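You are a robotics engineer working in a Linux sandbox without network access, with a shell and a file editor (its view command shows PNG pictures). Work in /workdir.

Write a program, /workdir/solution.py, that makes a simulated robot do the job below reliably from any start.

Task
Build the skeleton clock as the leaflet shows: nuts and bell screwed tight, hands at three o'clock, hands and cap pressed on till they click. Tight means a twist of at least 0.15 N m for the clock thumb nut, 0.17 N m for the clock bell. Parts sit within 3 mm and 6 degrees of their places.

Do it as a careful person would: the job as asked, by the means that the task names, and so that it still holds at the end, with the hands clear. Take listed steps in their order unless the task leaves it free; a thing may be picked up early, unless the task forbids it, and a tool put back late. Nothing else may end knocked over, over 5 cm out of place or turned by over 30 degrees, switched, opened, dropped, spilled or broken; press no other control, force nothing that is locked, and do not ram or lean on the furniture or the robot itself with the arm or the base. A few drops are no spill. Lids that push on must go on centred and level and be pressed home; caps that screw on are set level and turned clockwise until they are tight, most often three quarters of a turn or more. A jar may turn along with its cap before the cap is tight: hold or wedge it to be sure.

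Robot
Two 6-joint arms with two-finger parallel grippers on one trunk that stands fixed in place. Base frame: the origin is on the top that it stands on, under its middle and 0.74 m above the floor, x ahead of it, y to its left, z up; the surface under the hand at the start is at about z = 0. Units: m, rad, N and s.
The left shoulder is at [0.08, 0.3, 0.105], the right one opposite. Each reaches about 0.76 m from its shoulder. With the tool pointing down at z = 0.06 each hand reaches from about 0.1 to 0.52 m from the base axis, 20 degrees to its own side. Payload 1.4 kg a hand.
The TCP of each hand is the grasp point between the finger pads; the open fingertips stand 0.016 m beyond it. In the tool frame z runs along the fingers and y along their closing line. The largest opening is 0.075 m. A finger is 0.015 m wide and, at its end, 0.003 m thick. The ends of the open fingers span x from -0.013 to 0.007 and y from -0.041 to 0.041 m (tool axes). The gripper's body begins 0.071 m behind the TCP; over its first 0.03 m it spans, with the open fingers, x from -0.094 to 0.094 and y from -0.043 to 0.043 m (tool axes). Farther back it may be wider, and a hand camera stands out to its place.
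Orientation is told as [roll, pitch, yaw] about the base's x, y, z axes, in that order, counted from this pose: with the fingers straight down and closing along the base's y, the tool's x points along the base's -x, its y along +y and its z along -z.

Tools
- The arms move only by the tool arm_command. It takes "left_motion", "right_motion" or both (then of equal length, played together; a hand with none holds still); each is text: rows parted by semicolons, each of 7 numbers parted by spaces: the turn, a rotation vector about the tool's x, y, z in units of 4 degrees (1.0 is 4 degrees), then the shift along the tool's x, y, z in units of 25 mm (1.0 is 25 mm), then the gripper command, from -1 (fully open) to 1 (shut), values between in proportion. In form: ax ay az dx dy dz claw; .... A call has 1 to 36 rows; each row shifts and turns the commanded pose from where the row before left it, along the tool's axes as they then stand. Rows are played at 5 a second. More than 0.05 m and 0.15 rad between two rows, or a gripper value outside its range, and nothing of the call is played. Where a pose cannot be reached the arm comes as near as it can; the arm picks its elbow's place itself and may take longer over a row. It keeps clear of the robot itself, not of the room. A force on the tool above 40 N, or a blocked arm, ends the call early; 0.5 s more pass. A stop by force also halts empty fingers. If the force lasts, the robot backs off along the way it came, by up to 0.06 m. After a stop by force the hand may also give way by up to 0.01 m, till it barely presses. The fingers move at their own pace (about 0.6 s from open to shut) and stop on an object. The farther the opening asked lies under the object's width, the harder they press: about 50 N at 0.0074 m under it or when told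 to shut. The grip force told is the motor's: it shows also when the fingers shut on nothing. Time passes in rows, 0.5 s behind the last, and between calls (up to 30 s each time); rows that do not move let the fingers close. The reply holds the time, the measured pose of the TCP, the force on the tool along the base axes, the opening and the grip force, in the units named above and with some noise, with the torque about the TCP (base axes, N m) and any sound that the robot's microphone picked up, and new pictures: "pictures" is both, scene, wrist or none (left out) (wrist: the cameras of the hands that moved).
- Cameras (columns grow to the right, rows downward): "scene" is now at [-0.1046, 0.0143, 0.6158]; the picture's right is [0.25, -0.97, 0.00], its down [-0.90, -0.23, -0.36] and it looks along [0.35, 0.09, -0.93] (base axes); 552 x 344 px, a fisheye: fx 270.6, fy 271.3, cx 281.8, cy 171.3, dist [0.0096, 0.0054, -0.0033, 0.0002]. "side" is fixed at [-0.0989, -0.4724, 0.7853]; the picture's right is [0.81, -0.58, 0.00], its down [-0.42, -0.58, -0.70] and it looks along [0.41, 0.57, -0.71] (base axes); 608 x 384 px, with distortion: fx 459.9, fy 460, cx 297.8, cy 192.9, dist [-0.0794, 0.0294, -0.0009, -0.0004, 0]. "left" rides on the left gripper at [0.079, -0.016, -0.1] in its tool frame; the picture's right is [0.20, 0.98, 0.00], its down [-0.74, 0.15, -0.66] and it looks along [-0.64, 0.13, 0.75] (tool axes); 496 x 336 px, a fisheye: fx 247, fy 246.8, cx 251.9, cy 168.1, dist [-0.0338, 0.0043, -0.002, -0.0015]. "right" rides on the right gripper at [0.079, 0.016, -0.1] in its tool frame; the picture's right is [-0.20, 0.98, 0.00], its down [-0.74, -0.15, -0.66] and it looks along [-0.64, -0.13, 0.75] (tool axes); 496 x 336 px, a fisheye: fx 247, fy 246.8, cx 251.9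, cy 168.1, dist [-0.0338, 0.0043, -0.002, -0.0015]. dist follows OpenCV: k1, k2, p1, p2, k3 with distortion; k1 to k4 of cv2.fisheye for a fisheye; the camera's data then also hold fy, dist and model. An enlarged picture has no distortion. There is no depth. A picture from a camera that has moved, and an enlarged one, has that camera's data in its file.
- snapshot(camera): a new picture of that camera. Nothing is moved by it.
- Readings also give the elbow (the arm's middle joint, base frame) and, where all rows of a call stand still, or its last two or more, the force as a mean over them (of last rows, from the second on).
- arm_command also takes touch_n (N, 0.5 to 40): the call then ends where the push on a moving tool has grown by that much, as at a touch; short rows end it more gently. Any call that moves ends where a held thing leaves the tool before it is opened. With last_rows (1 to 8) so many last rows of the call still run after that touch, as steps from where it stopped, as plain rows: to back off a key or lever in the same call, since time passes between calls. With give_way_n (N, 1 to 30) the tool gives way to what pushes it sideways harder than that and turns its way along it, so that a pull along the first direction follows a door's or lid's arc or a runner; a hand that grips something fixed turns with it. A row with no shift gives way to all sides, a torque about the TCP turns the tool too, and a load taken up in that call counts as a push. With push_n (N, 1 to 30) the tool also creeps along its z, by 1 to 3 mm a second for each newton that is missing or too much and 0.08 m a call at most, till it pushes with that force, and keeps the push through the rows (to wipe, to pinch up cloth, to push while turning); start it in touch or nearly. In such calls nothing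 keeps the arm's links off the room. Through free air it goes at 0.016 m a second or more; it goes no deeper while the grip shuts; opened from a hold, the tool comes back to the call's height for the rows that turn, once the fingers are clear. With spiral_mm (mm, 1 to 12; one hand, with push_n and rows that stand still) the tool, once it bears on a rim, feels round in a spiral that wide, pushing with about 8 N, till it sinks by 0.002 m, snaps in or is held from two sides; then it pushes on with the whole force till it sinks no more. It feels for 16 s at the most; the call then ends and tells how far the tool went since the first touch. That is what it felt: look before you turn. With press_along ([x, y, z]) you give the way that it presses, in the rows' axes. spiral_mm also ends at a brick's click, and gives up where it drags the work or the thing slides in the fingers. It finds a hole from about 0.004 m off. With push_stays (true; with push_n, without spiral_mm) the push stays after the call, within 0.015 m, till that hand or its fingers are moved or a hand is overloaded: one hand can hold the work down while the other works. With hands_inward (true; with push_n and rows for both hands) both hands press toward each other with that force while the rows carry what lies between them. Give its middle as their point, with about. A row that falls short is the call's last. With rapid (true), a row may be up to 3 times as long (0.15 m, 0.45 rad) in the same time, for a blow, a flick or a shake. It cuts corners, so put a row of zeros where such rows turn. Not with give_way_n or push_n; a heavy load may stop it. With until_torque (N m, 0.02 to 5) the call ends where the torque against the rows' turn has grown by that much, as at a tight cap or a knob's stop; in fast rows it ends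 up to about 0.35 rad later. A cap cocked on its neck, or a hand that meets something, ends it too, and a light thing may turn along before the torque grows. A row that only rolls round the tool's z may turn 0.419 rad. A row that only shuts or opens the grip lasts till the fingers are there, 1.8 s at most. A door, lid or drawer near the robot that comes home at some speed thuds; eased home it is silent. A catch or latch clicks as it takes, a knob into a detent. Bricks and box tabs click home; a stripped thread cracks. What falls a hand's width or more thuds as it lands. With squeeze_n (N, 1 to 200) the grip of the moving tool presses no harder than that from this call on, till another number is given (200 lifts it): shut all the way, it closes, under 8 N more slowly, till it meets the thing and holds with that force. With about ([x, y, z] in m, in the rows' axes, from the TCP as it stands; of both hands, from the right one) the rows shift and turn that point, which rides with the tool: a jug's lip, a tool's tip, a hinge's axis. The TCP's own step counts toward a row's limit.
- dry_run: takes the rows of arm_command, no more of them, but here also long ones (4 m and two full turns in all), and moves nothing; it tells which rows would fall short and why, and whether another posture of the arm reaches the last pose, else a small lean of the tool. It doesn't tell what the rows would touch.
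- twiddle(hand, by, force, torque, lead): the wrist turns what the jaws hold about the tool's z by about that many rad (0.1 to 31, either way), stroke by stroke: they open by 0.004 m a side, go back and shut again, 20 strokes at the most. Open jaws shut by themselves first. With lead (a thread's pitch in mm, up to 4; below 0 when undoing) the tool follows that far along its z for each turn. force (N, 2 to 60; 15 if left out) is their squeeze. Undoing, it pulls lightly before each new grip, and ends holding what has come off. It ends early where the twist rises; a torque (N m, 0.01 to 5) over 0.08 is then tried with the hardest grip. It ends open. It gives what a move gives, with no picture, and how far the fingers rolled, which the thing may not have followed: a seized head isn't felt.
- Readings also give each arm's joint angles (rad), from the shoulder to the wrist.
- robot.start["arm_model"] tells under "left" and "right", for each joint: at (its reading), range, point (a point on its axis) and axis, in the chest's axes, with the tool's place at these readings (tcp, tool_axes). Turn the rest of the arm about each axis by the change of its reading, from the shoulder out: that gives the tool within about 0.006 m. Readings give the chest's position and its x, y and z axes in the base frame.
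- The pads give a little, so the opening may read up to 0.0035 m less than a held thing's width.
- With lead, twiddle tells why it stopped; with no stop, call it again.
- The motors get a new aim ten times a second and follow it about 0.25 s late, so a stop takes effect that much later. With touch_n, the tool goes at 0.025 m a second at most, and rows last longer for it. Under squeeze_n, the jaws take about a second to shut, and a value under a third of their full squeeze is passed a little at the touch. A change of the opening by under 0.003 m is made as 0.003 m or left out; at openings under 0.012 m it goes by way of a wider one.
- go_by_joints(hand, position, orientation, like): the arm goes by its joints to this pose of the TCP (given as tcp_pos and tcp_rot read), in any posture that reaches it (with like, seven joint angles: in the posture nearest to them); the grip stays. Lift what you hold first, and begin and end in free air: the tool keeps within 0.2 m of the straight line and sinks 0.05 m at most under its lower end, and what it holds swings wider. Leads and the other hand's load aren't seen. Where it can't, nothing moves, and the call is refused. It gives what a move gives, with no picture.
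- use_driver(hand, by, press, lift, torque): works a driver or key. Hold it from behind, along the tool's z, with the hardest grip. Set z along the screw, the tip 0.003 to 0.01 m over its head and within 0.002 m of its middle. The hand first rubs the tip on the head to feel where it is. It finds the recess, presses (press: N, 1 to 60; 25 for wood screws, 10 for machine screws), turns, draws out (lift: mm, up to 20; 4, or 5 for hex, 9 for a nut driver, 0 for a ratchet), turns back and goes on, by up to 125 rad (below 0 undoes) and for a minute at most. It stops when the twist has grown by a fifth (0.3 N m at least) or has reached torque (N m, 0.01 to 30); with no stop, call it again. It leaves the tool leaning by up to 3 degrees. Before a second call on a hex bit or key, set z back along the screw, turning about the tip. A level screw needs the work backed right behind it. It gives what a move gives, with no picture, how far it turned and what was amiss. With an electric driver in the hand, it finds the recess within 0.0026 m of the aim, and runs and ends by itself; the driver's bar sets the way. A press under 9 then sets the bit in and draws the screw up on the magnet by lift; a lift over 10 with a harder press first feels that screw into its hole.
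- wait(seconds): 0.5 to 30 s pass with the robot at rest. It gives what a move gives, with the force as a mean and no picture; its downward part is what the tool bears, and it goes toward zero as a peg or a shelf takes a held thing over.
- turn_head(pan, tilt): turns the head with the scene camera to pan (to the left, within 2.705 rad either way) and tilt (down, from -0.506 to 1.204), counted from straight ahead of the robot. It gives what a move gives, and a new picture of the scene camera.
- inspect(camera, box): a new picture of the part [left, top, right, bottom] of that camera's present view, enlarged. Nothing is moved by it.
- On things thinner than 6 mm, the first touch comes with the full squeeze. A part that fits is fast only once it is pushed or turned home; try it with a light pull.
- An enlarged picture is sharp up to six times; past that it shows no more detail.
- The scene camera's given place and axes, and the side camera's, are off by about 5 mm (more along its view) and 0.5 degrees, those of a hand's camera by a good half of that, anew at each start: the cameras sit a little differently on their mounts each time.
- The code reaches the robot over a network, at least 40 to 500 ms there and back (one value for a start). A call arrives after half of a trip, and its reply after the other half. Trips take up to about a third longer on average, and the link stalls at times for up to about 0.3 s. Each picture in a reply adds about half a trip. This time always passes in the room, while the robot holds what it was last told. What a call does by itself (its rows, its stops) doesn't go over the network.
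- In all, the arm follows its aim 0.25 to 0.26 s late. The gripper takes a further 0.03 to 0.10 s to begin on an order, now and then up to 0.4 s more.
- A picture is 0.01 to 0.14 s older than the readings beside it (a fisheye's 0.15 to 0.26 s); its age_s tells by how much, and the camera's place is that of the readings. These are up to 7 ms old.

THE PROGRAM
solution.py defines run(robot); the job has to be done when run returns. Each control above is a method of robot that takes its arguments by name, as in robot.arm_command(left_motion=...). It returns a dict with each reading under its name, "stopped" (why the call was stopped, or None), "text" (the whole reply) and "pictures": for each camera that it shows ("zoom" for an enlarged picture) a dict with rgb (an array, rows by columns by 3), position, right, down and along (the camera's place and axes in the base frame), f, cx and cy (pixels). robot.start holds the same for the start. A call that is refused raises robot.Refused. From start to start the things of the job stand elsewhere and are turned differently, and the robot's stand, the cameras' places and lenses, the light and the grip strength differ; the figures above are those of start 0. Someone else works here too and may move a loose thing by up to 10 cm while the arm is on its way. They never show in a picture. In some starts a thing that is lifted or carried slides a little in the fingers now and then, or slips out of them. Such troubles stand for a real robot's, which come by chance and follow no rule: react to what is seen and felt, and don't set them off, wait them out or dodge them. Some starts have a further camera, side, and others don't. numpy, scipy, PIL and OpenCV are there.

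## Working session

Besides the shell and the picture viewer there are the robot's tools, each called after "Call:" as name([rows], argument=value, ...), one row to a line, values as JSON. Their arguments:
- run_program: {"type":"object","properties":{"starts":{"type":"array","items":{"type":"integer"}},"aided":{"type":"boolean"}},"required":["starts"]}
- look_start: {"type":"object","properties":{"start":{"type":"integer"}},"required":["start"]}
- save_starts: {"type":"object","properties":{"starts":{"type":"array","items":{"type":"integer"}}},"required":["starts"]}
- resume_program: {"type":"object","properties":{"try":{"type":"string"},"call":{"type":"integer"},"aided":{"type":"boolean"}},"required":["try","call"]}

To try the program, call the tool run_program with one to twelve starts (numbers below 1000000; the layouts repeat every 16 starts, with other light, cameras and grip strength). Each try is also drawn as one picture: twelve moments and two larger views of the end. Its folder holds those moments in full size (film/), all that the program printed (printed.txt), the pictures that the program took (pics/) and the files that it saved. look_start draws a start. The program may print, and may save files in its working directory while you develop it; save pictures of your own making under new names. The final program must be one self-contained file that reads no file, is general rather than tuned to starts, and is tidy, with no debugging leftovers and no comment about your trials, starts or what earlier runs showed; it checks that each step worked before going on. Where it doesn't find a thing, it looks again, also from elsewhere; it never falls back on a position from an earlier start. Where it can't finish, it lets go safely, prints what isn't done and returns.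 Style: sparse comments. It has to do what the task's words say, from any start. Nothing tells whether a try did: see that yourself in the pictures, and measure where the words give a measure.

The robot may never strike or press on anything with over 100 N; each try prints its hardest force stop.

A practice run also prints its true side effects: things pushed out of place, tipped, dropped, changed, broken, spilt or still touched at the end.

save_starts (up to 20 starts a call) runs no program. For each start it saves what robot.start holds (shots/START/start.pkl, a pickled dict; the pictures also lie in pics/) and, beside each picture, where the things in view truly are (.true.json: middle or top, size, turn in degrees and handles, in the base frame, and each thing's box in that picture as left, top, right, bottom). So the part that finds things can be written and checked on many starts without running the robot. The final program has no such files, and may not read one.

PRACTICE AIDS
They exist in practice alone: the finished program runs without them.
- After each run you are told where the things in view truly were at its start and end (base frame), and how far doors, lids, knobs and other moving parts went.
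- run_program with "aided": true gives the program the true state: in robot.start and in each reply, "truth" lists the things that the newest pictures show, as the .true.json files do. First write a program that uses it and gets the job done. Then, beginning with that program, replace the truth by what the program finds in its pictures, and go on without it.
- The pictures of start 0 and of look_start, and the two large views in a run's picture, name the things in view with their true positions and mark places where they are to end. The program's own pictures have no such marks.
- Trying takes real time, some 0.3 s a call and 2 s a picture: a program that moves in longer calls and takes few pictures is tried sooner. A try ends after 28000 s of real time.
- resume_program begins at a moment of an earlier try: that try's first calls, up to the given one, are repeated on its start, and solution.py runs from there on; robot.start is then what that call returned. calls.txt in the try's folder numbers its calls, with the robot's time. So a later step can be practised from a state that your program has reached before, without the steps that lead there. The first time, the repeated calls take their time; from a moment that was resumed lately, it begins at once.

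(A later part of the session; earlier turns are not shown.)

View /workdir/v/a.png

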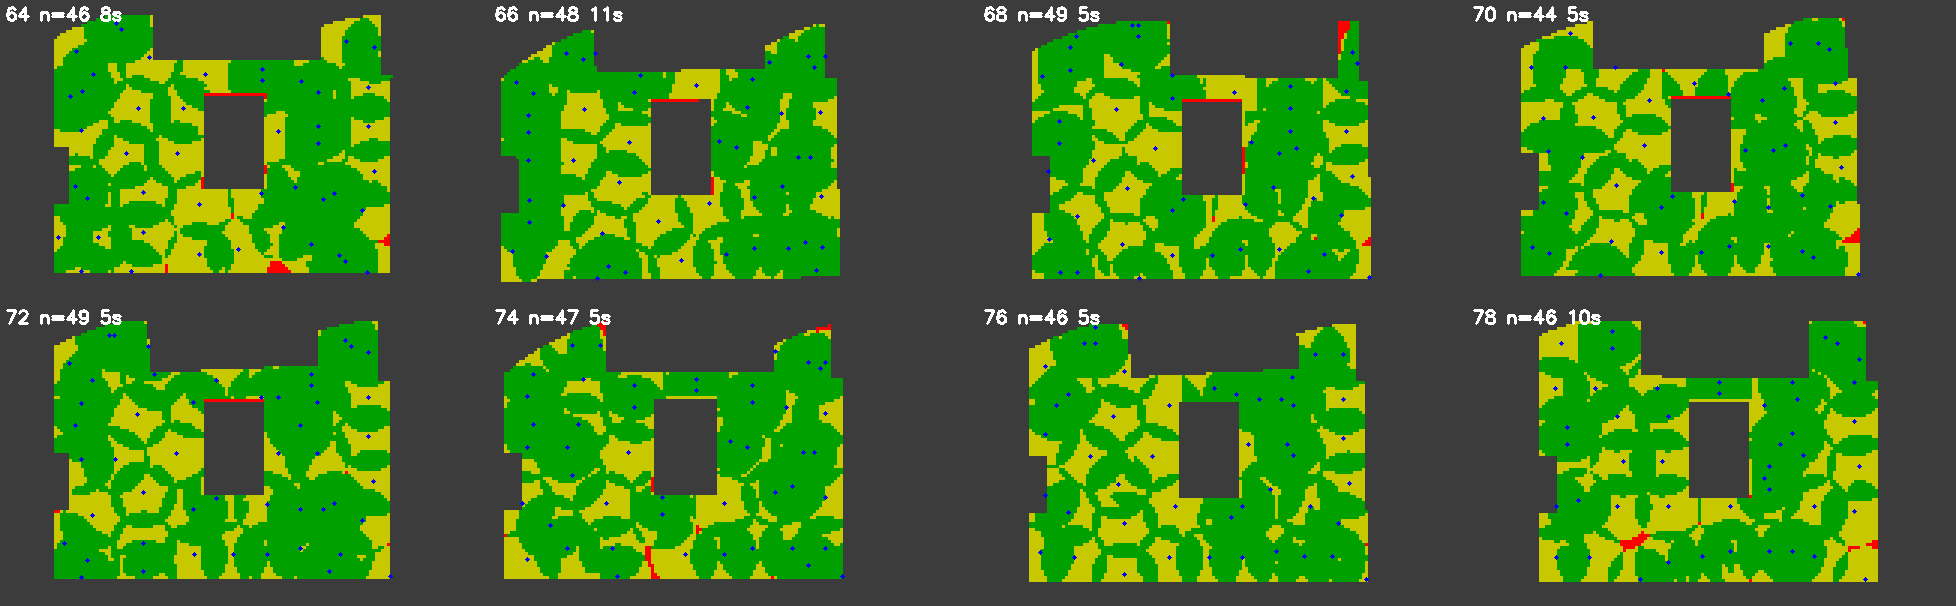

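```bash
cd /workdir && cat src/a_geometry.py src/b_shapes.py src/c_parts.py
```

```text
"""Builds the skeleton clock. Lengths are in mm, angles in rad, poses are 4 x 4 matrices."""
from functools import partial
from itertools import islice, product

import cv2
import numpy as np
from scipy.ndimage import median_filter
from scipy.optimize import least_squares
from scipy.spatial import cKDTree
from scipy.spatial.distance import cdist

inv, norm, deg = np.linalg.inv, np.linalg.norm, np.radians
UP = np.array([0., 0., 1.])
DOWN = np.diag([-1., 1., -1., 1.])


class Trouble(Exception):
    """A try at a step did not work."""


class Lost(Exception):
    """A step cannot be done."""


# ---------------------------------------------------------------- geometry

def pose(place=(0, 0, 0), turn=(0, 0, 0)):
    M = np.eye(4)
    M[:3, :3] = cv2.Rodrigues(np.array(turn, float))[0]
    M[:3, 3] = place
    return M


def at(x, y, z=0., yaw=0.):
    return pose((x, y, z), (0, 0, yaw))


def raised(M, by):
    return at(0, 0, by) @ M


def axes_pose(place, x, y, z):
    u, _, v = np.linalg.svd(np.array([x, y, z], float).T)
    M = pose(place)
    M[:3, :3] = u @ v
    return M


def turn_of(M):
    return cv2.Rodrigues(np.ascontiguousarray(M[:3, :3]))[0].ravel()


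def twist(M):
    return np.r_[M[:3, 3], turn_of(M)]


def carry(M, points):
    return np.asarray(points) @ M[:3, :3].T + M[:3, 3]


def wrap(angle):
    return (angle + np.pi) % (2 * np.pi) - np.pi


def circle(count):
    return np.linspace(0, 2 * np.pi, count, endpoint=False)


def yaw_of(M):
    return np.arctan2(M[1, 0], M[0, 0])


def tilt_of(M):
    return np.arccos(np.clip(M[2, 2], -1, 1))


def apart(A, B):
    return norm(A[:2, 3] - B[:2, 3])


def level(M, z=None):
    return at(M[0, 3], M[1, 3], M[2, 3] if z is None else z, yaw_of(M))


def spun(M, axis, angle):
    """M, turned about the upright line through the point axis."""
    return at(*axis, angle) @ at(*-axis) @ M


def heading_of(tool):
    return np.arctan2(-tool[0, 1], tool[1, 1])


def lean_of(tool):
    return np.arctan2(-tool[2, 0], -tool[2, 2])


def tool_at(tip, yaw, lean=0.):
    """The TCP's pose with the fingertips at tip; a lean points them away from the camera's side."""
    return at(*tip, yaw) @ pose(turn=(0, -lean, 0)) @ DOWN @ at(0, 0, -TIP)


# ---------------------------------------------------------------- shapes

class Shape:
    """A thing's edges (point, tangent, is it a printed line), its turned walls and its solid bulk."""

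    def __init__(self, step=1.):
        self.step = step
        self.edges = np.zeros((0, 7))
        self.walls = np.zeros((0, 6))
        self.rods = np.zeros((0, 5))
        self.blocks = np.zeros((0, 6))
        self.domes = []

    def spread(self, length, least):
        n = max(least, int(length / self.step))
        return (np.arange(n) + .5) / n

    def ring(self, r, z, x=0., y=0., printed=False):
        a = 2 * np.pi * self.spread(2 * np.pi * min(r, 3.5 * r ** .5), 20)
        c, s, one = np.cos(a), np.sin(a), np.ones_like(a)
        self.edges = np.vstack([self.edges, np.c_[x + r * c, y + r * s, z * one, -s, c, 0 * one, printed * one]])
        return self

    def chamfer(self, r):
        """The lead-in that every bore has on its underside."""
        return self.ring(r - .25, 0).ring(r + .8, 0)

    def path(self, corners, z=None):
        corners = np.array([c if z is None else (*c, z) for c in corners], float)
        for a, b in zip(corners, corners[1:]):
            t = self.spread(norm(b - a), 2)[:, None]
            rows = np.c_[a + t * (b - a), np.tile((b - a) / norm(b - a), (len(t), 1)), 0 * t]
            self.edges = np.vstack([self.edges, rows])
        return self

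    def rectangle(self, x0, x1, y0, y1, z):
        return self.path([(x0, y0), (x1, y0), (x1, y1), (x0, y1), (x0, y0)], z)

    def wall(self, profile, x=0., y=0.):
        for (r0, z0), (r1, z1) in zip(profile, profile[1:]):
            t = self.spread(np.hypot(r1 - r0, z1 - z0), 2)
            one = np.ones_like(t)
            rows = np.c_[x * one, y * one, r0 + t * (r1 - r0), z0 + t * (z1 - z0), (z1 - z0) * one, (r0 - r1) * one]
            self.walls = np.vstack([self.walls, rows])
        return self

    def rod(self, r, z0, z1, x=0., y=0.):
        self.rods = np.vstack([self.rods, [x, y, r, z0, z1]])
        return self

    def tube(self, r, z0, z1, x=0., y=0.):
        return self.rod(r, z0, z1, x, y).wall([(r, z0 + .7), (r, z1 - .7)], x, y)

    def dome(self, r, z):
        self.domes.append((r, z * UP))
        return self

    def block(self, x0, x1, y0, y1, z0, z1):
        self.blocks = np.vstack([self.blocks, [x0, y0, z0, x1, y1, z1]])
        return self

    def add(self, other, M, edges=False):
        """Takes in the bulk, and if asked the edges, of an upright shape at M."""
        for x, y, r, z0, z1 in other.rods:
            x, y, z = carry(M, (x, y, z0))
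            self.rod(r, z, z + z1 - z0, x, y)
        self.blocks = np.vstack([self.blocks, other.blocks + np.tile(M[:3, 3], 2)])
        if edges:
            e = other.edges
            self.edges = np.vstack([self.edges, np.c_[carry(M, e[:, :3]), e[:, 3:6] @ M[:3, :3].T, e[:, 6]]])
        return self

    def core(self):
        """What of it is round about z."""
        core, e = Shape(self.step), self.edges
        core.edges = e[abs((e[:, :2] * e[:, 3:5]).sum(1)) + e[:, 6] < 1e-6]
        core.walls, core.domes, core.rods = self.walls, self.domes, self.rods[~self.rods[:, :2].any(1)]
        return core

    def skin(self):
        """Points spread over the bulk's top and rim."""
        points = []
        for x, y, r, z0, z1 in self.rods:
            for ring in np.arange(r, 0, -5):
                a = np.linspace(0, 2 * np.pi, int(1.5 * ring) + 5)[1:]
                for z in np.linspace(z0, z1, int((z1 - z0) / 10) + 2) if ring == r else (z1,):
                    points.append(np.c_[x + ring * np.cos(a), y + ring * np.sin(a), z + 0 * a])
        for x0, y0, _, x1, y1, z in self.blocks:
            x, y = np.meshgrid(np.linspace(x0, x1, int((x1 - x0) / 7) + 2), np.linspace(y0, y1, int((y1 - y0) / 7) + 2))
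            points.append(np.c_[x.ravel(), y.ravel(), np.full(x.size, z)])
        return np.vstack(points)

    def hides(self, points, eye):
        """Which points have some of this shape between them and the eye."""
        ray = (eye - points)[:, None] + 1e-9
        points = points[:, None]
        x, y, r, z0, z1 = self.rods.T
        a, b = (z0 + .15 - points[..., 2]) / ray[..., 2], (z1 - .15 - points[..., 2]) / ray[..., 2]
        t0, t1 = np.maximum(np.minimum(a, b), 0), np.minimum(np.maximum(a, b), 1)
        qx, qy = points[..., 0] - x, points[..., 1] - y
        t = np.clip(-(qx * ray[..., 0] + qy * ray[..., 1]) / (ray[..., :2] ** 2).sum(2), t0, np.maximum(t0, t1))
        hidden = ((t1 > t0) & (np.hypot(qx + t * ray[..., 0], qy + t * ray[..., 1]) < r - .1)).any(1)
        a, b = (self.blocks[:, :3] + .1 - points) / ray, (self.blocks[:, 3:] - .1 - points) / ray
        t0, t1 = np.maximum(np.minimum(a, b).max(2), 0), np.minimum(np.maximum(a, b).min(2), 1)
        return hidden | (t1 > t0).any(1)

    def outline(self, eye):
        """The edges and wall contours that are seen from eye."""
        x, y, r, z, out, up = self.walls.T
        cosine = (r - up * (eye[2] - z) / out) / (np.hypot(eye[0] - x, eye[1] - y) + 1e-9)
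        rows = [self.edges]
        for side in (1, -1):
            a = np.arctan2(eye[1] - y, eye[0] - x) + side * np.arccos(np.clip(cosine, -1, 1))
            points = np.c_[x + r * np.cos(a), y + r * np.sin(a), z]
            along = np.cross(np.c_[out * np.cos(a), out * np.sin(a), up], eye - points)
            rows.append(np.c_[points, along / norm(along, axis=1)[:, None], 0 * z][abs(cosine) < 1])
        for r, middle in self.domes:
            ray = (eye - middle) / norm(eye - middle)
            half = Shape(self.step).ring(r, 0).edges
            half = half[half[:, 0] < 0]
            M = at(*middle, np.arctan2(ray[1], ray[0])) @ pose(turn=(0, np.arccos(ray[2]), 0))
            rows.append(np.c_[carry(M, half[:, :3]), half[:, 3:6] @ M[:3, :3].T, half[:, 6]])
        rows = np.vstack(rows)
        return rows[~self.hides(rows[:, :3], eye)]


TIP = 16.
STUDS = [(85, -55), (85, 55), (-65, -55), (-65, 55)]
PINS = {'barrel': (-42.6, 0, 18), 'brass wheel': (0, 0, 88), 'copper wheel': (27.4, -27.3, 36),
        'escape wheel': (48.6, 0, 41), 'anchor': (79, 0, 41)}
DECK = 25.


def base_shape():
    s = Shape(2.).rectangle(-78, 98, -66, 66, 0).block(-78, 98, -66, 66, -4, 0).block(-88, 165, -81, 81, -DECK, -4)
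    for (x, y, top), mark in zip(PINS.values(), (33.8, 29.85, 25.8, 19.3, 0)):
        s.ring(8, 0, x, y).tube(2.5, 0, top - 3, x, y).rod(1.6, 0, top, x, y)
        if mark:
            s.ring(mark, 0, x, y, printed=True)
    for x, y in STUDS:
        s.tube(2.8, 0, 45, x, y).rod(2.8, 45, 57, x, y)
    return s.tube(5.9, 2, 33, 130).rod(5.9, -4, 44, 130)


def plate_shape():
    s = Shape(2.).rectangle(-78, 98, -66, 66, 3).rectangle(-64, -12, -44, 44, 3).rectangle(12, 72, -44, 44, 3)
    for x, y, r in [(x, y, 3.75) for x, y in STUDS] + [(0, 0, 3.15), (0, 30, 2.8), (0, -30, 2.8)]:
        s.ring(r, 3, x, y)
    for bar in ((-78, 98, 44, 66), (-78, 98, -66, -44), (-78, -64, -44, 44), (-12, 12, -44, 44), (72, 98, -44, 44)):
        s.block(*bar, 0, 3)
    return s


def barrel_shape():
    s = Shape().ring(2.9, 16).ring(8, 16).ring(25, 15.35).ring(26, 14.2).chamfer(2.9)
    return s.tube(26, 2.6, 14.2).rod(25, 14, 15.35).rod(33, 0, 2.6)


def wheel_shape(height, face, rim, teeth, bush=0):
    s = Shape(.8).ring(2.95, height).ring(7.82, height).ring(rim, face).ring(7.82, face)
    s.ring(rim, face - 2.6).chamfer(2.95).tube(7.82, face, height).rod(teeth, face - 2.6, face - .1).rod(7, 0, face - 1)
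    return s.ring(bush, height) if bush else s


def anchor_shape():
    s = Shape(.8).ring(2.95, 42).ring(7, 42).chamfer(2.95).ring(7, 0).tube(7, 0, 42)
    for k in (1, -1):
        s.path([(x, k * y) for x, y in ((3, 6.6), (-6.1, 25), (-13.9, 25), (-18.8, 19.6), (-8.3, 21), (-3.2, 6.3))], 30.4)
        for x, y in ((-1.5, 9), (-3.2, 13.5), (-5, 18), (-7, 22.5), (-11, 23), (-15, 21.5)):
            s.rod(2.5, 27.5, 30.3, x, k * y)
    return s


def pillar_shape():
    s = Shape(.8).ring(3.45, 44).ring(9, 44).ring(9, 40).chamfer(3.45).ring(9, 0).ring(9, 4)
    return s.tube(7, 6, 38).tube(9, 0, 4).tube(9, 40, 44).rod(7, 0, 44)


def nut_shape():
    s = Shape(.7).ring(3.4, 14).ring(11.04, 14).chamfer(3.4).ring(7.5, 0).ring(11.1, 4)
    return s.tube(7.5, 0, 4).tube(12, 4.3, 13).rod(11, 4, 14)


def hand_shape(length, width):
    s = Shape(.7).ring(2.83, 10).ring(8, 10).ring(3.2, 0).ring(8, 0).tube(8, 0, 10)
    s.path([(7.8, 1.9), (.715 * length, width), (length, 0), (.715 * length, -width), (7.8, -1.9)], 1)
    for x in np.arange(9, length, 3):
        s.rod(1.2, 0, .9, x)
    return s


def bell_shape():
    s = Shape(.8).ring(25.95, 0).ring(24.3, 0).wall([(25.95, 0), (25.5, 8), (21, 15)]).ring(20.95, 15)
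    s.rod(25.2, 0, 8).rod(20.7, 0, 15).ring(8, 20).tube(8, 20, 30).ring(8.5, 33).rod(7.9, 15, 33).rod(5, 33, 36)
    return s.wall([(8.5, 33), (1, 41)]).ring(1, 41).rod(.9, 33, 41)


def dial_shape():
    s = Shape().ring(3.15, 17).ring(10.45, 17).ring(10.45, 8.1).tube(10.45, 8.1, 17).ring(48, 8.1)
    s.rod(48, 6, 8.1).rod(2.5, 0, 6, 0, 30).rod(2.5, 0, 6, 0, -30)
    for way, side in product(circle(12), (.55, -.55)):
        s.path(carry(at(0, 0, 8.1, way), [(40.2, side, 0), (43.8, side, 0)]))
    return s.ring(44.44, 8.1, printed=True)


def cap_shape():
    return Shape(.5).ring(3.2, 0).ring(7, 0).tube(7, 0, 10).dome(7, 9.8).rod(3, 0, 16.1)


def leaflet_shape():
    return Shape(6.).path([(0, -214, 1), (0, 214, 1), (149, 214, 266), (149, -214, 266), (0, -214, 1)])


def fingers_shape(gap):
    s = Shape(.6)
    for k in (1, -1):
        for line in ([(6.2, 3.26, 13.3), (6.2, 7.16, -8.9)], [(6.2, 7.66, -11.9), (6.2, 11.06, -20.4)],
                     [(6.1, .2, 14.65), (6.1, .9, 14.65)], [(6.2, 1.2, 15.3), (6.2, 2.2, 15.3)],
                     [(5.1, 0, 14.65), (-1.3, 0, 14.65)]):
            s.path([(x, k * (gap / 2 + y), z) for x, y, z in line])
    return s


class Waist:
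    """A place to grip a part: across width, at height over its foot, the fingers no lower than floor."""

    def __init__(self, width, height, floor=None):
        self.width, self.height, self.floor = width, height, floor

    def grasp(self, yaw, lean):
        """The TCP's pose in the part's axes."""
        if self.floor is None:
            return tool_at((0, 0, self.height), yaw, lean) @ at(0, 0, 7)
        height = max(self.height, self.floor + 4 * np.cos(lean) + 6.5 * abs(np.sin(lean)))
        return tool_at((0, 0, height), yaw, lean) @ at(0, 0, 4)


class Part:
    """A kind of part; the first of its waists is the usual one. Its colour shows on ring (radius, height).
    It is looked for turns ways round; teeth are given by radius, height and number."""

    def __init__(self, name, shape, waists, colour, ring, count=1, turns=1, teeth=None):
        self.name, self.shape, self.waists = name, shape, [Waist(*waist) for waist in waists]
        self.colour, self.patch, self.count, self.turns = colour, Shape(3.).ring(*ring).edges[:, :3], count, turns
        self.skin, self.core, self.teeth = shape.skin(), shape.core(), teeth
        self.points, self.keyed = np.vstack([self.skin, shape.edges[:, :3]]), len(self.core.edges) < len(shape.edges)
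        self.height, self.radius = self.skin[:, 2].max(), norm(self.skin[:, :2], axis=1).max()
        self.reach, self.waist = max(self.radius, self.height / 2), self.waists[0]
        x, y, r, z0, z1 = shape.rods.T
        self.balance = np.average(np.c_[x, y, (z0 + z1) / 2], 0, r * r * (z1 - z0)) if len(r) else np.zeros(3)
        if teeth:
            self.core.ring(teeth[0] - .8, teeth[1])
        self.rough = shape if turns > 1 else self.core

    def doubt(self, shift, lift, tilt):
        return shift, shift, lift, tilt, tilt, .15 if self.keyed else 1e-4

    def standing(self, M, floor=0.):
        return raised(M, floor - carry(M, self.skin)[:, 2].min())

    def highest(self, M):
        """How far M lifts the part; of the front plate, the corner that is lifted most."""
        return carry(M, [(x, y, 0) for x, y in STUDS])[:, 2].max() if self is PLATE else M[2, 3]

    def flipped(self, M):
        return M @ pose(UP * self.height, (np.pi, 0, 0))

    def stances(self, tipped=False):
        """Its poses on the bench: the usual ones, or those tipped, lying or upside down."""
        stances = []
        for tilt in np.linspace(0, np.pi, 13)[1:] if tipped else (0, .14) if self is DIAL else (0,):
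            ways = circle(int(18 * np.sin(tilt) + 4) if .01 < tilt < 3.1 else 1)
            for way, yaw in product(ways, circle(1 if tipped else self.turns)):
                stances.append(self.standing(at(0, 0, 0, way) @ pose(turn=(tilt, 0, 0)) @ at(0, 0, -self.height / 2, yaw), 3))
        return stances

    def topples(self, yaw):
        """For each of TILTS about the level line across yaw: the tilt at which it comes to rest from there."""
        x, _, z = carry(at(0, 0, 0, -yaw), self.skin - self.balance).T
        heights = (np.outer(np.sin(TILTS), x) - np.outer(np.cos(TILTS), z)).max(1)
        index = np.arange(len(TILTS))
        onward = (index + np.argmin([np.roll(heights, 1), heights, np.roll(heights, -1)], 0) - 1) % len(TILTS)
        for _ in TILTS:
            index = onward[index]
        return TILTS[index]


TILTS = wrap(circle(64))
BARREL = Part('barrel', barrel_shape(), [(52, 9, 5), (66, 1.3)], 'brass', (16, 15.2), teeth=(33.9, 2.6, 60))
BRASS = Part('brass wheel', wheel_shape(34, 20.5, 25, 30, 6.57), [(15.6, 27, 23.5), (60, 19.2), (15.5, 8)],
             'brass', (26.5, 20.5), teeth=(30, 20.5, 54))
COPPER = Part('copper wheel', wheel_shape(38, 25.5, 21, 26, 6.57), [(15.6, 32, 28), (52, 24.2), (15.5, 10)],
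              'copper', (22.5, 25.5), teeth=(26.2, 25.5, 48))
ESCAPE = Part('escape wheel', wheel_shape(42, 30.5, 14.5, 19.5), [(15.6, 36.5, 33), (39, 29.2), (15.5, 12)],
              'steel', (15.6, 30.5), teeth=(19.4, 30.5, 24))
ANCHOR = Part('anchor', anchor_shape(), [(14, 37, 33), (14, 12)], 'blue', (4.5, 39.5), turns=12)
PILLAR = Part('pillar', pillar_shape(), [(18, 38, 34), (18, 4)], 'brass', (3, 24), count=4)
PLATE = Part('front plate', plate_shape(), [(24, -4, -8)], 'brass', (8, 3), turns=24)
NUT = Part('thumb nut', nut_shape(), [(24, 8, 4)], 'brass', (7, 10), count=4)
BELL = Part('bell', bell_shape(), [(16.5, 27, 23), (52, 5)], 'steel', (15, 15))
DIAL = Part('dial', dial_shape(), [(21, 13, 10)], 'steel', (20, 8))
HOUR = Part('hour hand', hand_shape(30, 5.25), [(16, 5, 2.5)], 'black', (5, 7), turns=16)
MINUTE = Part('minute hand', hand_shape(44, 3.2), [(16, 5, 2.5)], 'black', (5, 7), turns=24)
CAP = Part('cap', cap_shape(), [(14, 6, 2)], 'brass', (4, 8))
LOOSE = [BARREL, BRASS, COPPER, ESCAPE, ANCHOR, PILLAR, NUT, BELL, DIAL, HOUR, MINUTE, CAP]


class Gripper:
    """The gripper's bulk in tool axes, at one opening."""
    LEVELS = [-62, -49, -37, -25, -7, 7, 16]
    BACK = [-94, -92, -58, -42, -24, -13, -6]
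    THICK = [27, 27, 22, 14, 7.5, 4.5, 3]

    def __init__(self, gap):
        self.half = gap / 2
        wide = max(50, self.half + 27)
        self.boxes = np.array([(-96, -wide, -90, 9, wide, -62), (-96, -36, -270, -10, 36, -90),
                               (-10, -24, -135, 66, 24, -102), (66, -33, -135, 100, 33, -91)])

    def finger_distance(self, points):
        x, y, z = np.moveaxis(points, -1, 0)
        y = abs(y) - self.half
        dx = np.maximum(.75 * (np.interp(z, self.LEVELS, self.BACK) - x), x - 7)
        dy = np.maximum(-y, .9 * (y - np.interp(z, self.LEVELS, self.THICK)))
        return np.maximum(np.maximum(dx, dy), np.maximum(z - TIP, -62 - z))

    def distance(self, points):
        outside = np.maximum(self.boxes[:, :3] - points[:, None], points[:, None] - self.boxes[:, 3:]).max(2)
        return np.minimum(self.finger_distance(points), outside.min(1))

    def lowest(self, tool):
        """The height of the body's lowest corner."""
        return tool[2, 3] + np.minimum(self.boxes[:, :3] * tool[2, :3], self.boxes[:, 3:] * tool[2, :3]).sum(1).min()

    def lowest_finger(self, tool):
        x, y, z = tool[2, :3]
        corners = np.minimum(np.multiply(self.BACK, x), 7 * x) - np.add(self.THICK, self.half) * abs(y) + np.multiply(self.LEVELS, z)
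        return tool[2, 3] + corners.min()

    def hides(self, points, eye):
        shares = np.linspace(.01, .85, 50)[:, None] ** 1.3
        return (self.finger_distance(points[:, None] + shares * (eye - points)[:, None]) < .6).any(1)
```

```bash
cd /workdir && cat src/d_vision.py src/d_vision2.py
```

```text
# ---------------------------------------------------------------- vision

def coloured(name, colours):
    """Whether colours, given relative to the bench's grey, can be those of that stuff."""
    r, g, b = np.moveaxis(colours, -1, 0)
    light = r + g + b + .02
    warmth, yellow = (r - b) / light, (g - b) / (abs(r - b) + .01)
    return (light > 5.5) | {'brass': (warmth > .17) & (yellow > .35), 'copper': (warmth > .12) & (yellow < .44),
                            'blue': (warmth < -.06) & (light < 1.3) | (warmth < -.2), 'black': (abs(warmth) < .25) & (light < 1.4),
                            'steel': (abs(warmth) < .2) & (light > .7)}[name]


class Picture:
    """An enlarged (pinhole) picture, the camera's pose and the things that may block its view."""

    def __init__(self, shot, camera, screens=()):
        self.image = cv2.GaussianBlur(shot['rgb'].astype(np.float32), (0, 0), .8)
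        self.f, self.middle = shot['f'], np.array([shot['cx'], shot['cy']])
        self.size = np.array(self.image.shape[1::-1])
        self.camera, self.screens = camera, list(screens)
        self.maps, self.grey = {}, np.median(self.image[::8, ::8], (0, 1))

    def pixels(self, points):
        return self.middle + self.f * points[..., :2] / np.maximum(points[..., 2:], 1)

    def edges_of(self, shape, M, screens=(), clip=True):
        """Points on the shape's visible edges, their pixels, the edges' normals there and their kinds."""
        eye = self.camera[:3, 3]
        rows = shape.outline(carry(inv(M), eye))
        view = inv(self.camera) @ M
        pixels = self.pixels(carry(view, rows[:, :3]))
        if clip:
            keep = self.visible(carry(M, rows[:, :3]), screens)
            rows, pixels = rows[keep], pixels[keep]
        along = self.pixels(carry(view, rows[:, :3] + .01 * rows[:, 3:6])) - pixels
        normals = along[:, ::-1] * (-1, 1) / (norm(along, axis=1)[:, None] + 1e-12)
        return rows[:, :3], pixels, normals, rows[:, 6] > 0

    def inside(self, points, margin=0):
        seen = carry(inv(self.camera), points)
        pixels = self.pixels(seen)
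        return (seen[:, 2] > 30) & (pixels > margin).all(1) & (pixels < self.size - 1 - margin).all(1)

    def visible(self, points, screens=()):
        keep = self.inside(points, 4)
        for screen, place in self.screens + list(screens):
            back = inv(place)
            keep[keep] = ~screen.hides(carry(back, points[keep]), carry(back, self.camera[:3, 3]))
        return keep

    def colours(self, points):
        pixels = self.pixels(carry(inv(self.camera), points)).astype(np.float32)
        return cv2.remap(self.image, pixels[None], None, cv2.INTER_LINEAR, borderMode=cv2.BORDER_REPLICATE)[0]

    def shows(self, colour, points, radius):
        """Which points have some of that colour within radius of them."""
        mask = coloured(colour, self.image[::4, ::4] / self.grey)
        away = cv2.distanceTransform(np.uint8(~mask), cv2.DIST_L2, 3)
        seen = carry(inv(self.camera), points)
        x, y = (self.pixels(seen).clip(0, self.size - 1) // 4).astype(int).T
        return self.inside(points) & (away[y, x] < radius * self.f / seen[:, 2] / 4)

    def edge_maps(self, shrink):
        """For eight directions, how much a shrunk copy looks like an edge of that direction near each pixel."""
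        if shrink not in self.maps:
            small = cv2.resize(self.image, None, fx=1 / shrink, fy=1 / shrink, interpolation=cv2.INTER_AREA)
            gx, gy = (cv2.Sobel(small, -1, *k) for k in ((1, 0), (0, 1)))
            a, b = (gx * gx - gy * gy).sum(2), 2 * (gx * gy).sum(2)
            size = np.hypot(a, b) + 1e-6
            strength = np.clip(np.sqrt(size) / (.55 * cv2.blur(small.mean(2), (5, 5)) + 22) - .15, 0, 1)
            maps = [strength * np.maximum(a * np.cos(k) + b * np.sin(k), 0) ** 2 / size ** 2 for k in np.arange(8) * np.pi / 4]
            maps = np.array([cv2.GaussianBlur(m.astype(np.float32), (0, 0), .7) for m in maps])
            maps -= .7 * cv2.GaussianBlur(maps.mean(0), (0, 0), 2)
            self.maps[shrink] = np.pad(maps, ((0, 0), (1, 1), (1, 1)))
        return self.maps[shrink]

    def scan(self, shape, stance, spots, step):
        """How well the shape's edges match when it is shifted from stance to each spot; step is their spacing."""
        scores = np.zeros(len(spots))
        view = inv(self.camera)
        distance = norm(spots.mean(0) - self.camera[:3, 3])
        cells = np.floor((spots[:, :2] - spots[:, :2].min(0)) / (.25 * distance)) @ (1, 1000)
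        for cell in np.unique(cells):
            group = spots[cells == cell]
            M = at(*group.mean(0)) @ stance
            points, _, normals, _ = self.edges_of(shape, M, clip=False)
            if len(points) < 12:
                continue
            every = len(points) // 70 + 1
            bins = np.round(np.arctan2(normals[::every, 1], normals[::every, 0]) * 8 / np.pi).astype(int) % 8
            scale = self.f / carry(view, M[:3, 3])[2]
            shrink = 2 ** max(0., np.round(2 * np.log2(.55 * step * scale)) / 2)
            maps = self.edge_maps(shrink)
            seen = carry(view @ stance, points[::every]).astype(np.float32) + (group @ view[:3, :3].T).astype(np.float32)[:, None]
            x, y = ((seen[..., k] / seen[..., 2] * float(self.f / shrink) + float((self.middle[k] + .5) / shrink + 1))
                    .clip(0, maps.shape[2 - k] - 1).astype(np.int32) for k in (0, 1))
            scores[cells == cell] = maps[bins, y, x].mean(1) * min(1, 2.2 - 2.2 * abs(np.exp(.25j * np.pi * bins).mean()))
        return scores

    def snap(self, pixels, normals, printed, reach):
        """How far along each normal the nearest clear edge lies, and how clear it is."""
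        steps = np.arange(-np.ceil(reach) - 3, np.ceil(reach) + 3.1, .5)
        spots = pixels[:, None] + normals[:, None] * steps[:, None]
        aside = normals[:, None, ::-1] * (-1.5, 1.5)
        strip = sum(cv2.remap(self.image, (spots + k * aside).astype(np.float32), None, cv2.INTER_LINEAR,
                              borderMode=cv2.BORDER_REPLICATE) for k in (-1, 0, 1)) / 3
        step = norm(strip[:, 7:-5] - strip[:, 5:-7], axis=2)
        line = (strip[:, 2:-10] + strip[:, 10:-2] - 2 * strip[:, 6:-6]).mean(2)
        strength = np.where(printed[:, None], line, step)
        clear = (strength / (.018 * strip[:, 6:-6].mean(2) + 1.6))[:, 1:-1]
        steps = steps[7:-7]
        peak = (strength[:, 1:-1] >= strength[:, :-2]) & (strength[:, 1:-1] > strength[:, 2:])
        merit = np.where(peak, np.sqrt(abs(clear)) * np.exp(-(steps / reach) ** 2), 0) * (clear > .5)
        n, i = np.arange(len(pixels)), merit.argmax(1)
        a, b, c = strength[n, i], strength[n, i + 1], strength[n, i + 2]
        offset = steps[i] + .25 * np.clip((a - c) / np.minimum(a - 2 * b + c, -1e-6), -1, 1)
        return offset, np.clip(clear[n, i] - .5, 0, 1) * (merit[n, i] > 0)


class Fit:
    """A shape's pose as fitted to the edges in pictures. doubt is that of the guess: mm and rad, in its axes.
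    score is the share of its edges that match, weakest that share among the edges of the worst direction."""

    def __init__(self, shape, guess, pictures, doubt, reach=2., screens=(), start=None):
        M = guess if start is None else start
        prior = np.diag(np.array(doubt, float) ** -2)
        self.score = self.weakest = self.count = 0
        for share in (1, 1, .7, .5, .35, .2, .1, 0):
            found = [self.match(picture, shape, M, reach * share, screens) for picture in pictures]
            found = [f for f in found if f]
            if not found:
                break
            for _ in range(3):
                slopes, misses, clear, slack = map(np.concatenate, zip(*[self.misses(M, *f) for f in found]))
                weights = clear / (1 + (misses / slack) ** 2) ** 2 / slack ** 2 * min(1, 150 / len(clear))
                change = np.linalg.solve(slopes.T * weights @ slopes + prior,
                                         slopes.T @ (weights * misses) - prior @ twist(inv(guess) @ M))
                M = M @ pose(change[:3], change[3:])
            marks, (nx, ny) = clear * np.exp(-(misses / slack) ** 2), np.vstack([f[2] for f in found]).T
            ways = np.round(np.arctan2(ny, nx) * 4 / np.pi).astype(int) % 4
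            self.score, self.count = marks.mean(), len(marks)
            self.weakest = ((np.bincount(ways, marks, 4) + 1) / (np.bincount(ways, minlength=4) + 3)).min()
        self.pose = M

    @staticmethod
    def match(picture, shape, M, reach, screens):
        points, pixels, normals, printed = picture.edges_of(shape, M, screens)
        if len(points) < 12:
            return None
        scale = picture.f / np.median(carry(inv(picture.camera) @ M, points)[:, 2])
        slack = np.hypot(.9, scale * np.hypot(.1, .6 * reach))
        offsets, clear = picture.snap(pixels, normals, printed, max(2 * slack / 1.2, 2))
        return picture, points, normals, (pixels * normals).sum(1) + offsets, clear, np.full(len(clear), slack)

    @staticmethod
    def misses(M, picture, points, normals, targets, clear, slack):
        view = inv(picture.camera) @ M
        seen = carry(view, points)
        pull = np.c_[normals, -(normals * seen[:, :2]).sum(1) / seen[:, 2]] * picture.f / seen[:, 2:] @ view[:3, :3]
        return np.c_[pull, np.cross(points, pull)], targets - (picture.pixels(seen) * normals).sum(1), clear, slack


def best_of(fits):
    return max(fits, key=lambda fit: fit.score)


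def grid(middle, span, step):
    x, y = np.meshgrid(*[np.arange(-k, k + step / 2, step) for k in np.broadcast_to(span, 2)])
    return np.c_[x.ravel() + middle[0], y.ravel() + middle[1], np.zeros(x.size)]


def best_places(picture, shape, stances, spots, step, count, spacing=8.):
    """The best matching poses of the shape, some way apart, among all stances at all spots."""
    scores = np.array([picture.scan(shape, stance, spots, step) for stance in stances])
    turns, places = np.array(stances)[:, :3, :3], []
    for _ in range(count):
        k, i = np.unravel_index(scores.argmax(), scores.shape)
        if scores[k, i] > 0:
            places.append((scores[k, i], at(*spots[i]) @ stances[k]))
        scores[np.ix_(norm(turns - turns[k], axis=(1, 2)) < .35, norm(spots - spots[i], axis=1) < spacing)] = 0
    return places


def fit_widely(picture, shape, place, span, turn=.06):
    """The best fit of a big, nearly level thing within span of place."""
    stances = [at(0, 0, place[2, 3] + up, yaw_of(place) + by) for by in np.arange(-turn, turn + .01, .06) for up in (-10, 0, 10)]
    starts = [place] + [M for _, M in best_places(picture, shape, stances, grid(place[:2, 3], span, 3), 3, 3)]
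    loose = 15, 15, 15, .08, .08, .08
    return Fit(shape, best_of(Fit(shape, M, [picture], loose, 5) for M in starts).pose, [picture], loose, 1)


def plate_in(picture, middle):
    """The front plate's likeliest pose round middle, on the bench or on the clock, if anything looks like it."""
    stances = [at(0, 0, z, yaw) for z, yaw in product((8, 30, 55, 80), circle(60))]
    places = best_places(picture, PLATE.shape, stances, grid(middle, 105, 7), 7, 5, 15)
    tilts = [pose(turn=(x, y, 0)) for x, y in product((0, .17, -.17), repeat=2)]
    fits = [Fit(PLATE.shape, M @ tilt, [picture], (15, 15, 15, .12, .12, .08), 6) for (_, M), tilt in product(places, tilts)]
    fits = [fit for fit in fits if fit.score > .3 and fit.count > 300]
    return best_of(fits).pose if fits else None


def twelve_ahead(picture, M):
    """The dial's pose, turned so that x points at the red numeral, or where that does not show, at the nearest hour."""
    hub = [(Shape().rod(12, 8.2, 18), M)]

    def tints(patch, ways):
        points = np.vstack([carry(M @ at(0, 0, 8.1, way), patch) for way in ways])
        return picture.colours(points).reshape(len(ways), -1, 3), picture.visible(points, hub).reshape(len(ways), -1)

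    ways = circle(360)
    colours, seen = tints([(r, 0, 0) for r in (40.3, 41, 41.7)], ways)
    light = colours.mean((1, 2))
    dark = np.clip(1 - light / (median_filter(light, 15, mode='wrap') + 1), 0, 1) * seen.all(1)
    hours = np.angle(dark ** 2 @ np.exp(12j * ways)) / 12 + circle(12)
    colours, seen = tints(grid((32, 0), (4.5, 5.5), .5), hours)
    r, g, b = np.moveaxis(colours / (np.percentile(colours, 75, axis=1, keepdims=True) + 1), -1, 0)
    red = ((r - g - abs(g - b) > .08) & seen).mean(1)
    return M @ at(0, 0, 0, hours[red.argmax() if red.max() > 2 * np.sort(red)[-2] + .03 else 0])


def rating(picture, part, fit):
    """How surely a fit shows the part: by its edges, its colour and its teeth."""
    colour = np.median(picture.colours(carry(fit.pose, part.patch)), 0) / picture.grey
    score = fit.score + .5 * min(fit.weakest - fit.score + .15, 0) - .25 * (not coloured(part.colour, colour))
    if part is CAP and tilt_of(fit.pose) > 2.1:
        return 0.
    if part.teeth:
        radius, height, count = part.teeth
        a = circle(4 * count)
        ring = picture.colours(carry(fit.pose, np.c_[radius * np.cos(a), radius * np.sin(a), height - 1 + 0 * a]))
        half, whole = (norm(ring - np.roll(ring, k, 0), axis=1).mean() for k in (2, 4))
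        score += .3 * np.clip(1 - whole / (half + .01), -.5, .5)
    return score


class Thing:
    """A part where it was seen, how well it matched there and from where it was seen."""

    def __init__(self, part, place, score=1., length=1e3, eye=None):
        self.part, self.place, self.score, self.weight = part, place, score, (score - .4) * length
        self.eye, self.sure = self.middle + 200 * UP if eye is None else eye, eye is None

    @property
    def middle(self):
        return carry(self.place, UP * self.part.height / 2)

    @property
    def heights(self):
        return carry(self.place, self.part.skin)[:, 2]

    def resembles(self, other):
        return self.part is other.part and norm(self.middle - other.middle) < 20

    def is_within(self, other):
        x, y, z = carry(inv(other.place), self.middle)
        return np.hypot(x, y) < 9 and -1 < z < other.part.height + 1

    def explains(self, other):
        """Whether the other is just a piece of this one."""
        if norm(self.middle - other.middle) > 160 or self.part is PLATE and other.part.colour != 'brass':
            return False
        points = carry(self.place, self.part.points) - other.eye
        rays = [point - other.eye for point in (other.middle, carry(other.place, UP * other.part.height))]
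        return any(norm(np.cross(points, ray), axis=1).min() < 5 * norm(ray) for ray in rays)


def disc(middle, radius, step):
    spots = grid(middle, radius, step)
    return spots[norm(spots[:, :2] - middle[:2], axis=1) <= radius]


def sightings(picture, part, spots, step, tipped):
    """What looks like the part, upright or tipped, on these spots of one floor."""
    spots = spots[picture.shows(part.colour, spots + UP * part.height / 2, part.height / 2 + 6)]
    if not len(spots):
        return []
    found, doubt = [], part.doubt(4, 6, .15 if tipped or part is DIAL else .04)
    shape = part.core if tipped else part.rough
    for match, M in best_places(picture, shape, part.stances(tipped), spots, step, 24 if tipped else 4, 14):
        if match < .12:
            break
        if part is DIAL:
            M = twelve_ahead(picture, Fit(shape, M, [picture], doubt, 2.5).pose)
        elif part.keyed and tipped:
            M = Fit(shape, M, [picture], doubt, 2.5).pose
            turned = [M @ at(0, 0, 0, yaw) for yaw in circle(2 * part.turns)]
            M = max(turned, key=lambda M: picture.scan(part.shape, M, np.zeros((1, 3)), step)[0])
        fit = Fit(part.shape, M, [picture], doubt, 1 if part is DIAL else 2 + .5 * tipped)
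        low = carry(fit.pose, part.skin)[:, 2].min() - spots[0, 2]
        score = rating(picture, part, fit) - .02 * max(-5 - low, low - 15, 0) - .1 * (tipped and part in (NUT, CAP))
        if score > .45 and fit.count > .6 * len(part.shape.outline(carry(inv(fit.pose), picture.camera[:3, 3]))):
            found.append(Thing(part, fit.pose, score, fit.count * part.shape.step, picture.camera[:3, 3]))
    return sorted(found, key=lambda thing: -thing.weight)


def agreed(part, guesses, pictures):
    """The thing that all the pictures bear out best, of those guessed and the same turned over."""
    things = []
    for guess, flip in product(guesses, (False, True)):
        place, ray = part.flipped(guess.place) if flip else guess.place, guess.middle - guess.eye
        shifts = np.outer(np.arange(-12, 13, 2), ray / norm(ray))
        place = at(*shifts[sum(picture.scan(part.rough, place, shifts, 1.5) for picture in pictures).argmax()]) @ place
        place = Fit(part.shape, place, pictures, part.doubt(4, 4, .12), 2.5).pose
        fits = [Fit(part.shape, place, [picture], part.doubt(1, 1, .025), 1) for picture in pictures]
        scores = np.array([rating(picture, part, fit) for picture, fit in zip(pictures, fits)])
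        counts = np.array([fit.count for fit in fits])
        things.append(((scores - .35) @ counts, Thing(part, place, np.sort(scores[counts >= counts.max() / 2])[-2:].mean())))
    return max(things, key=lambda pair: pair[0])[1]


def sift(things):
    """The sightings that nothing better explains, best first."""
    kept = []
    for thing in sorted(things, key=lambda thing: -thing.weight):
        if not any(other.explains(thing) for other in kept):
            kept.append(thing)
    return kept
```

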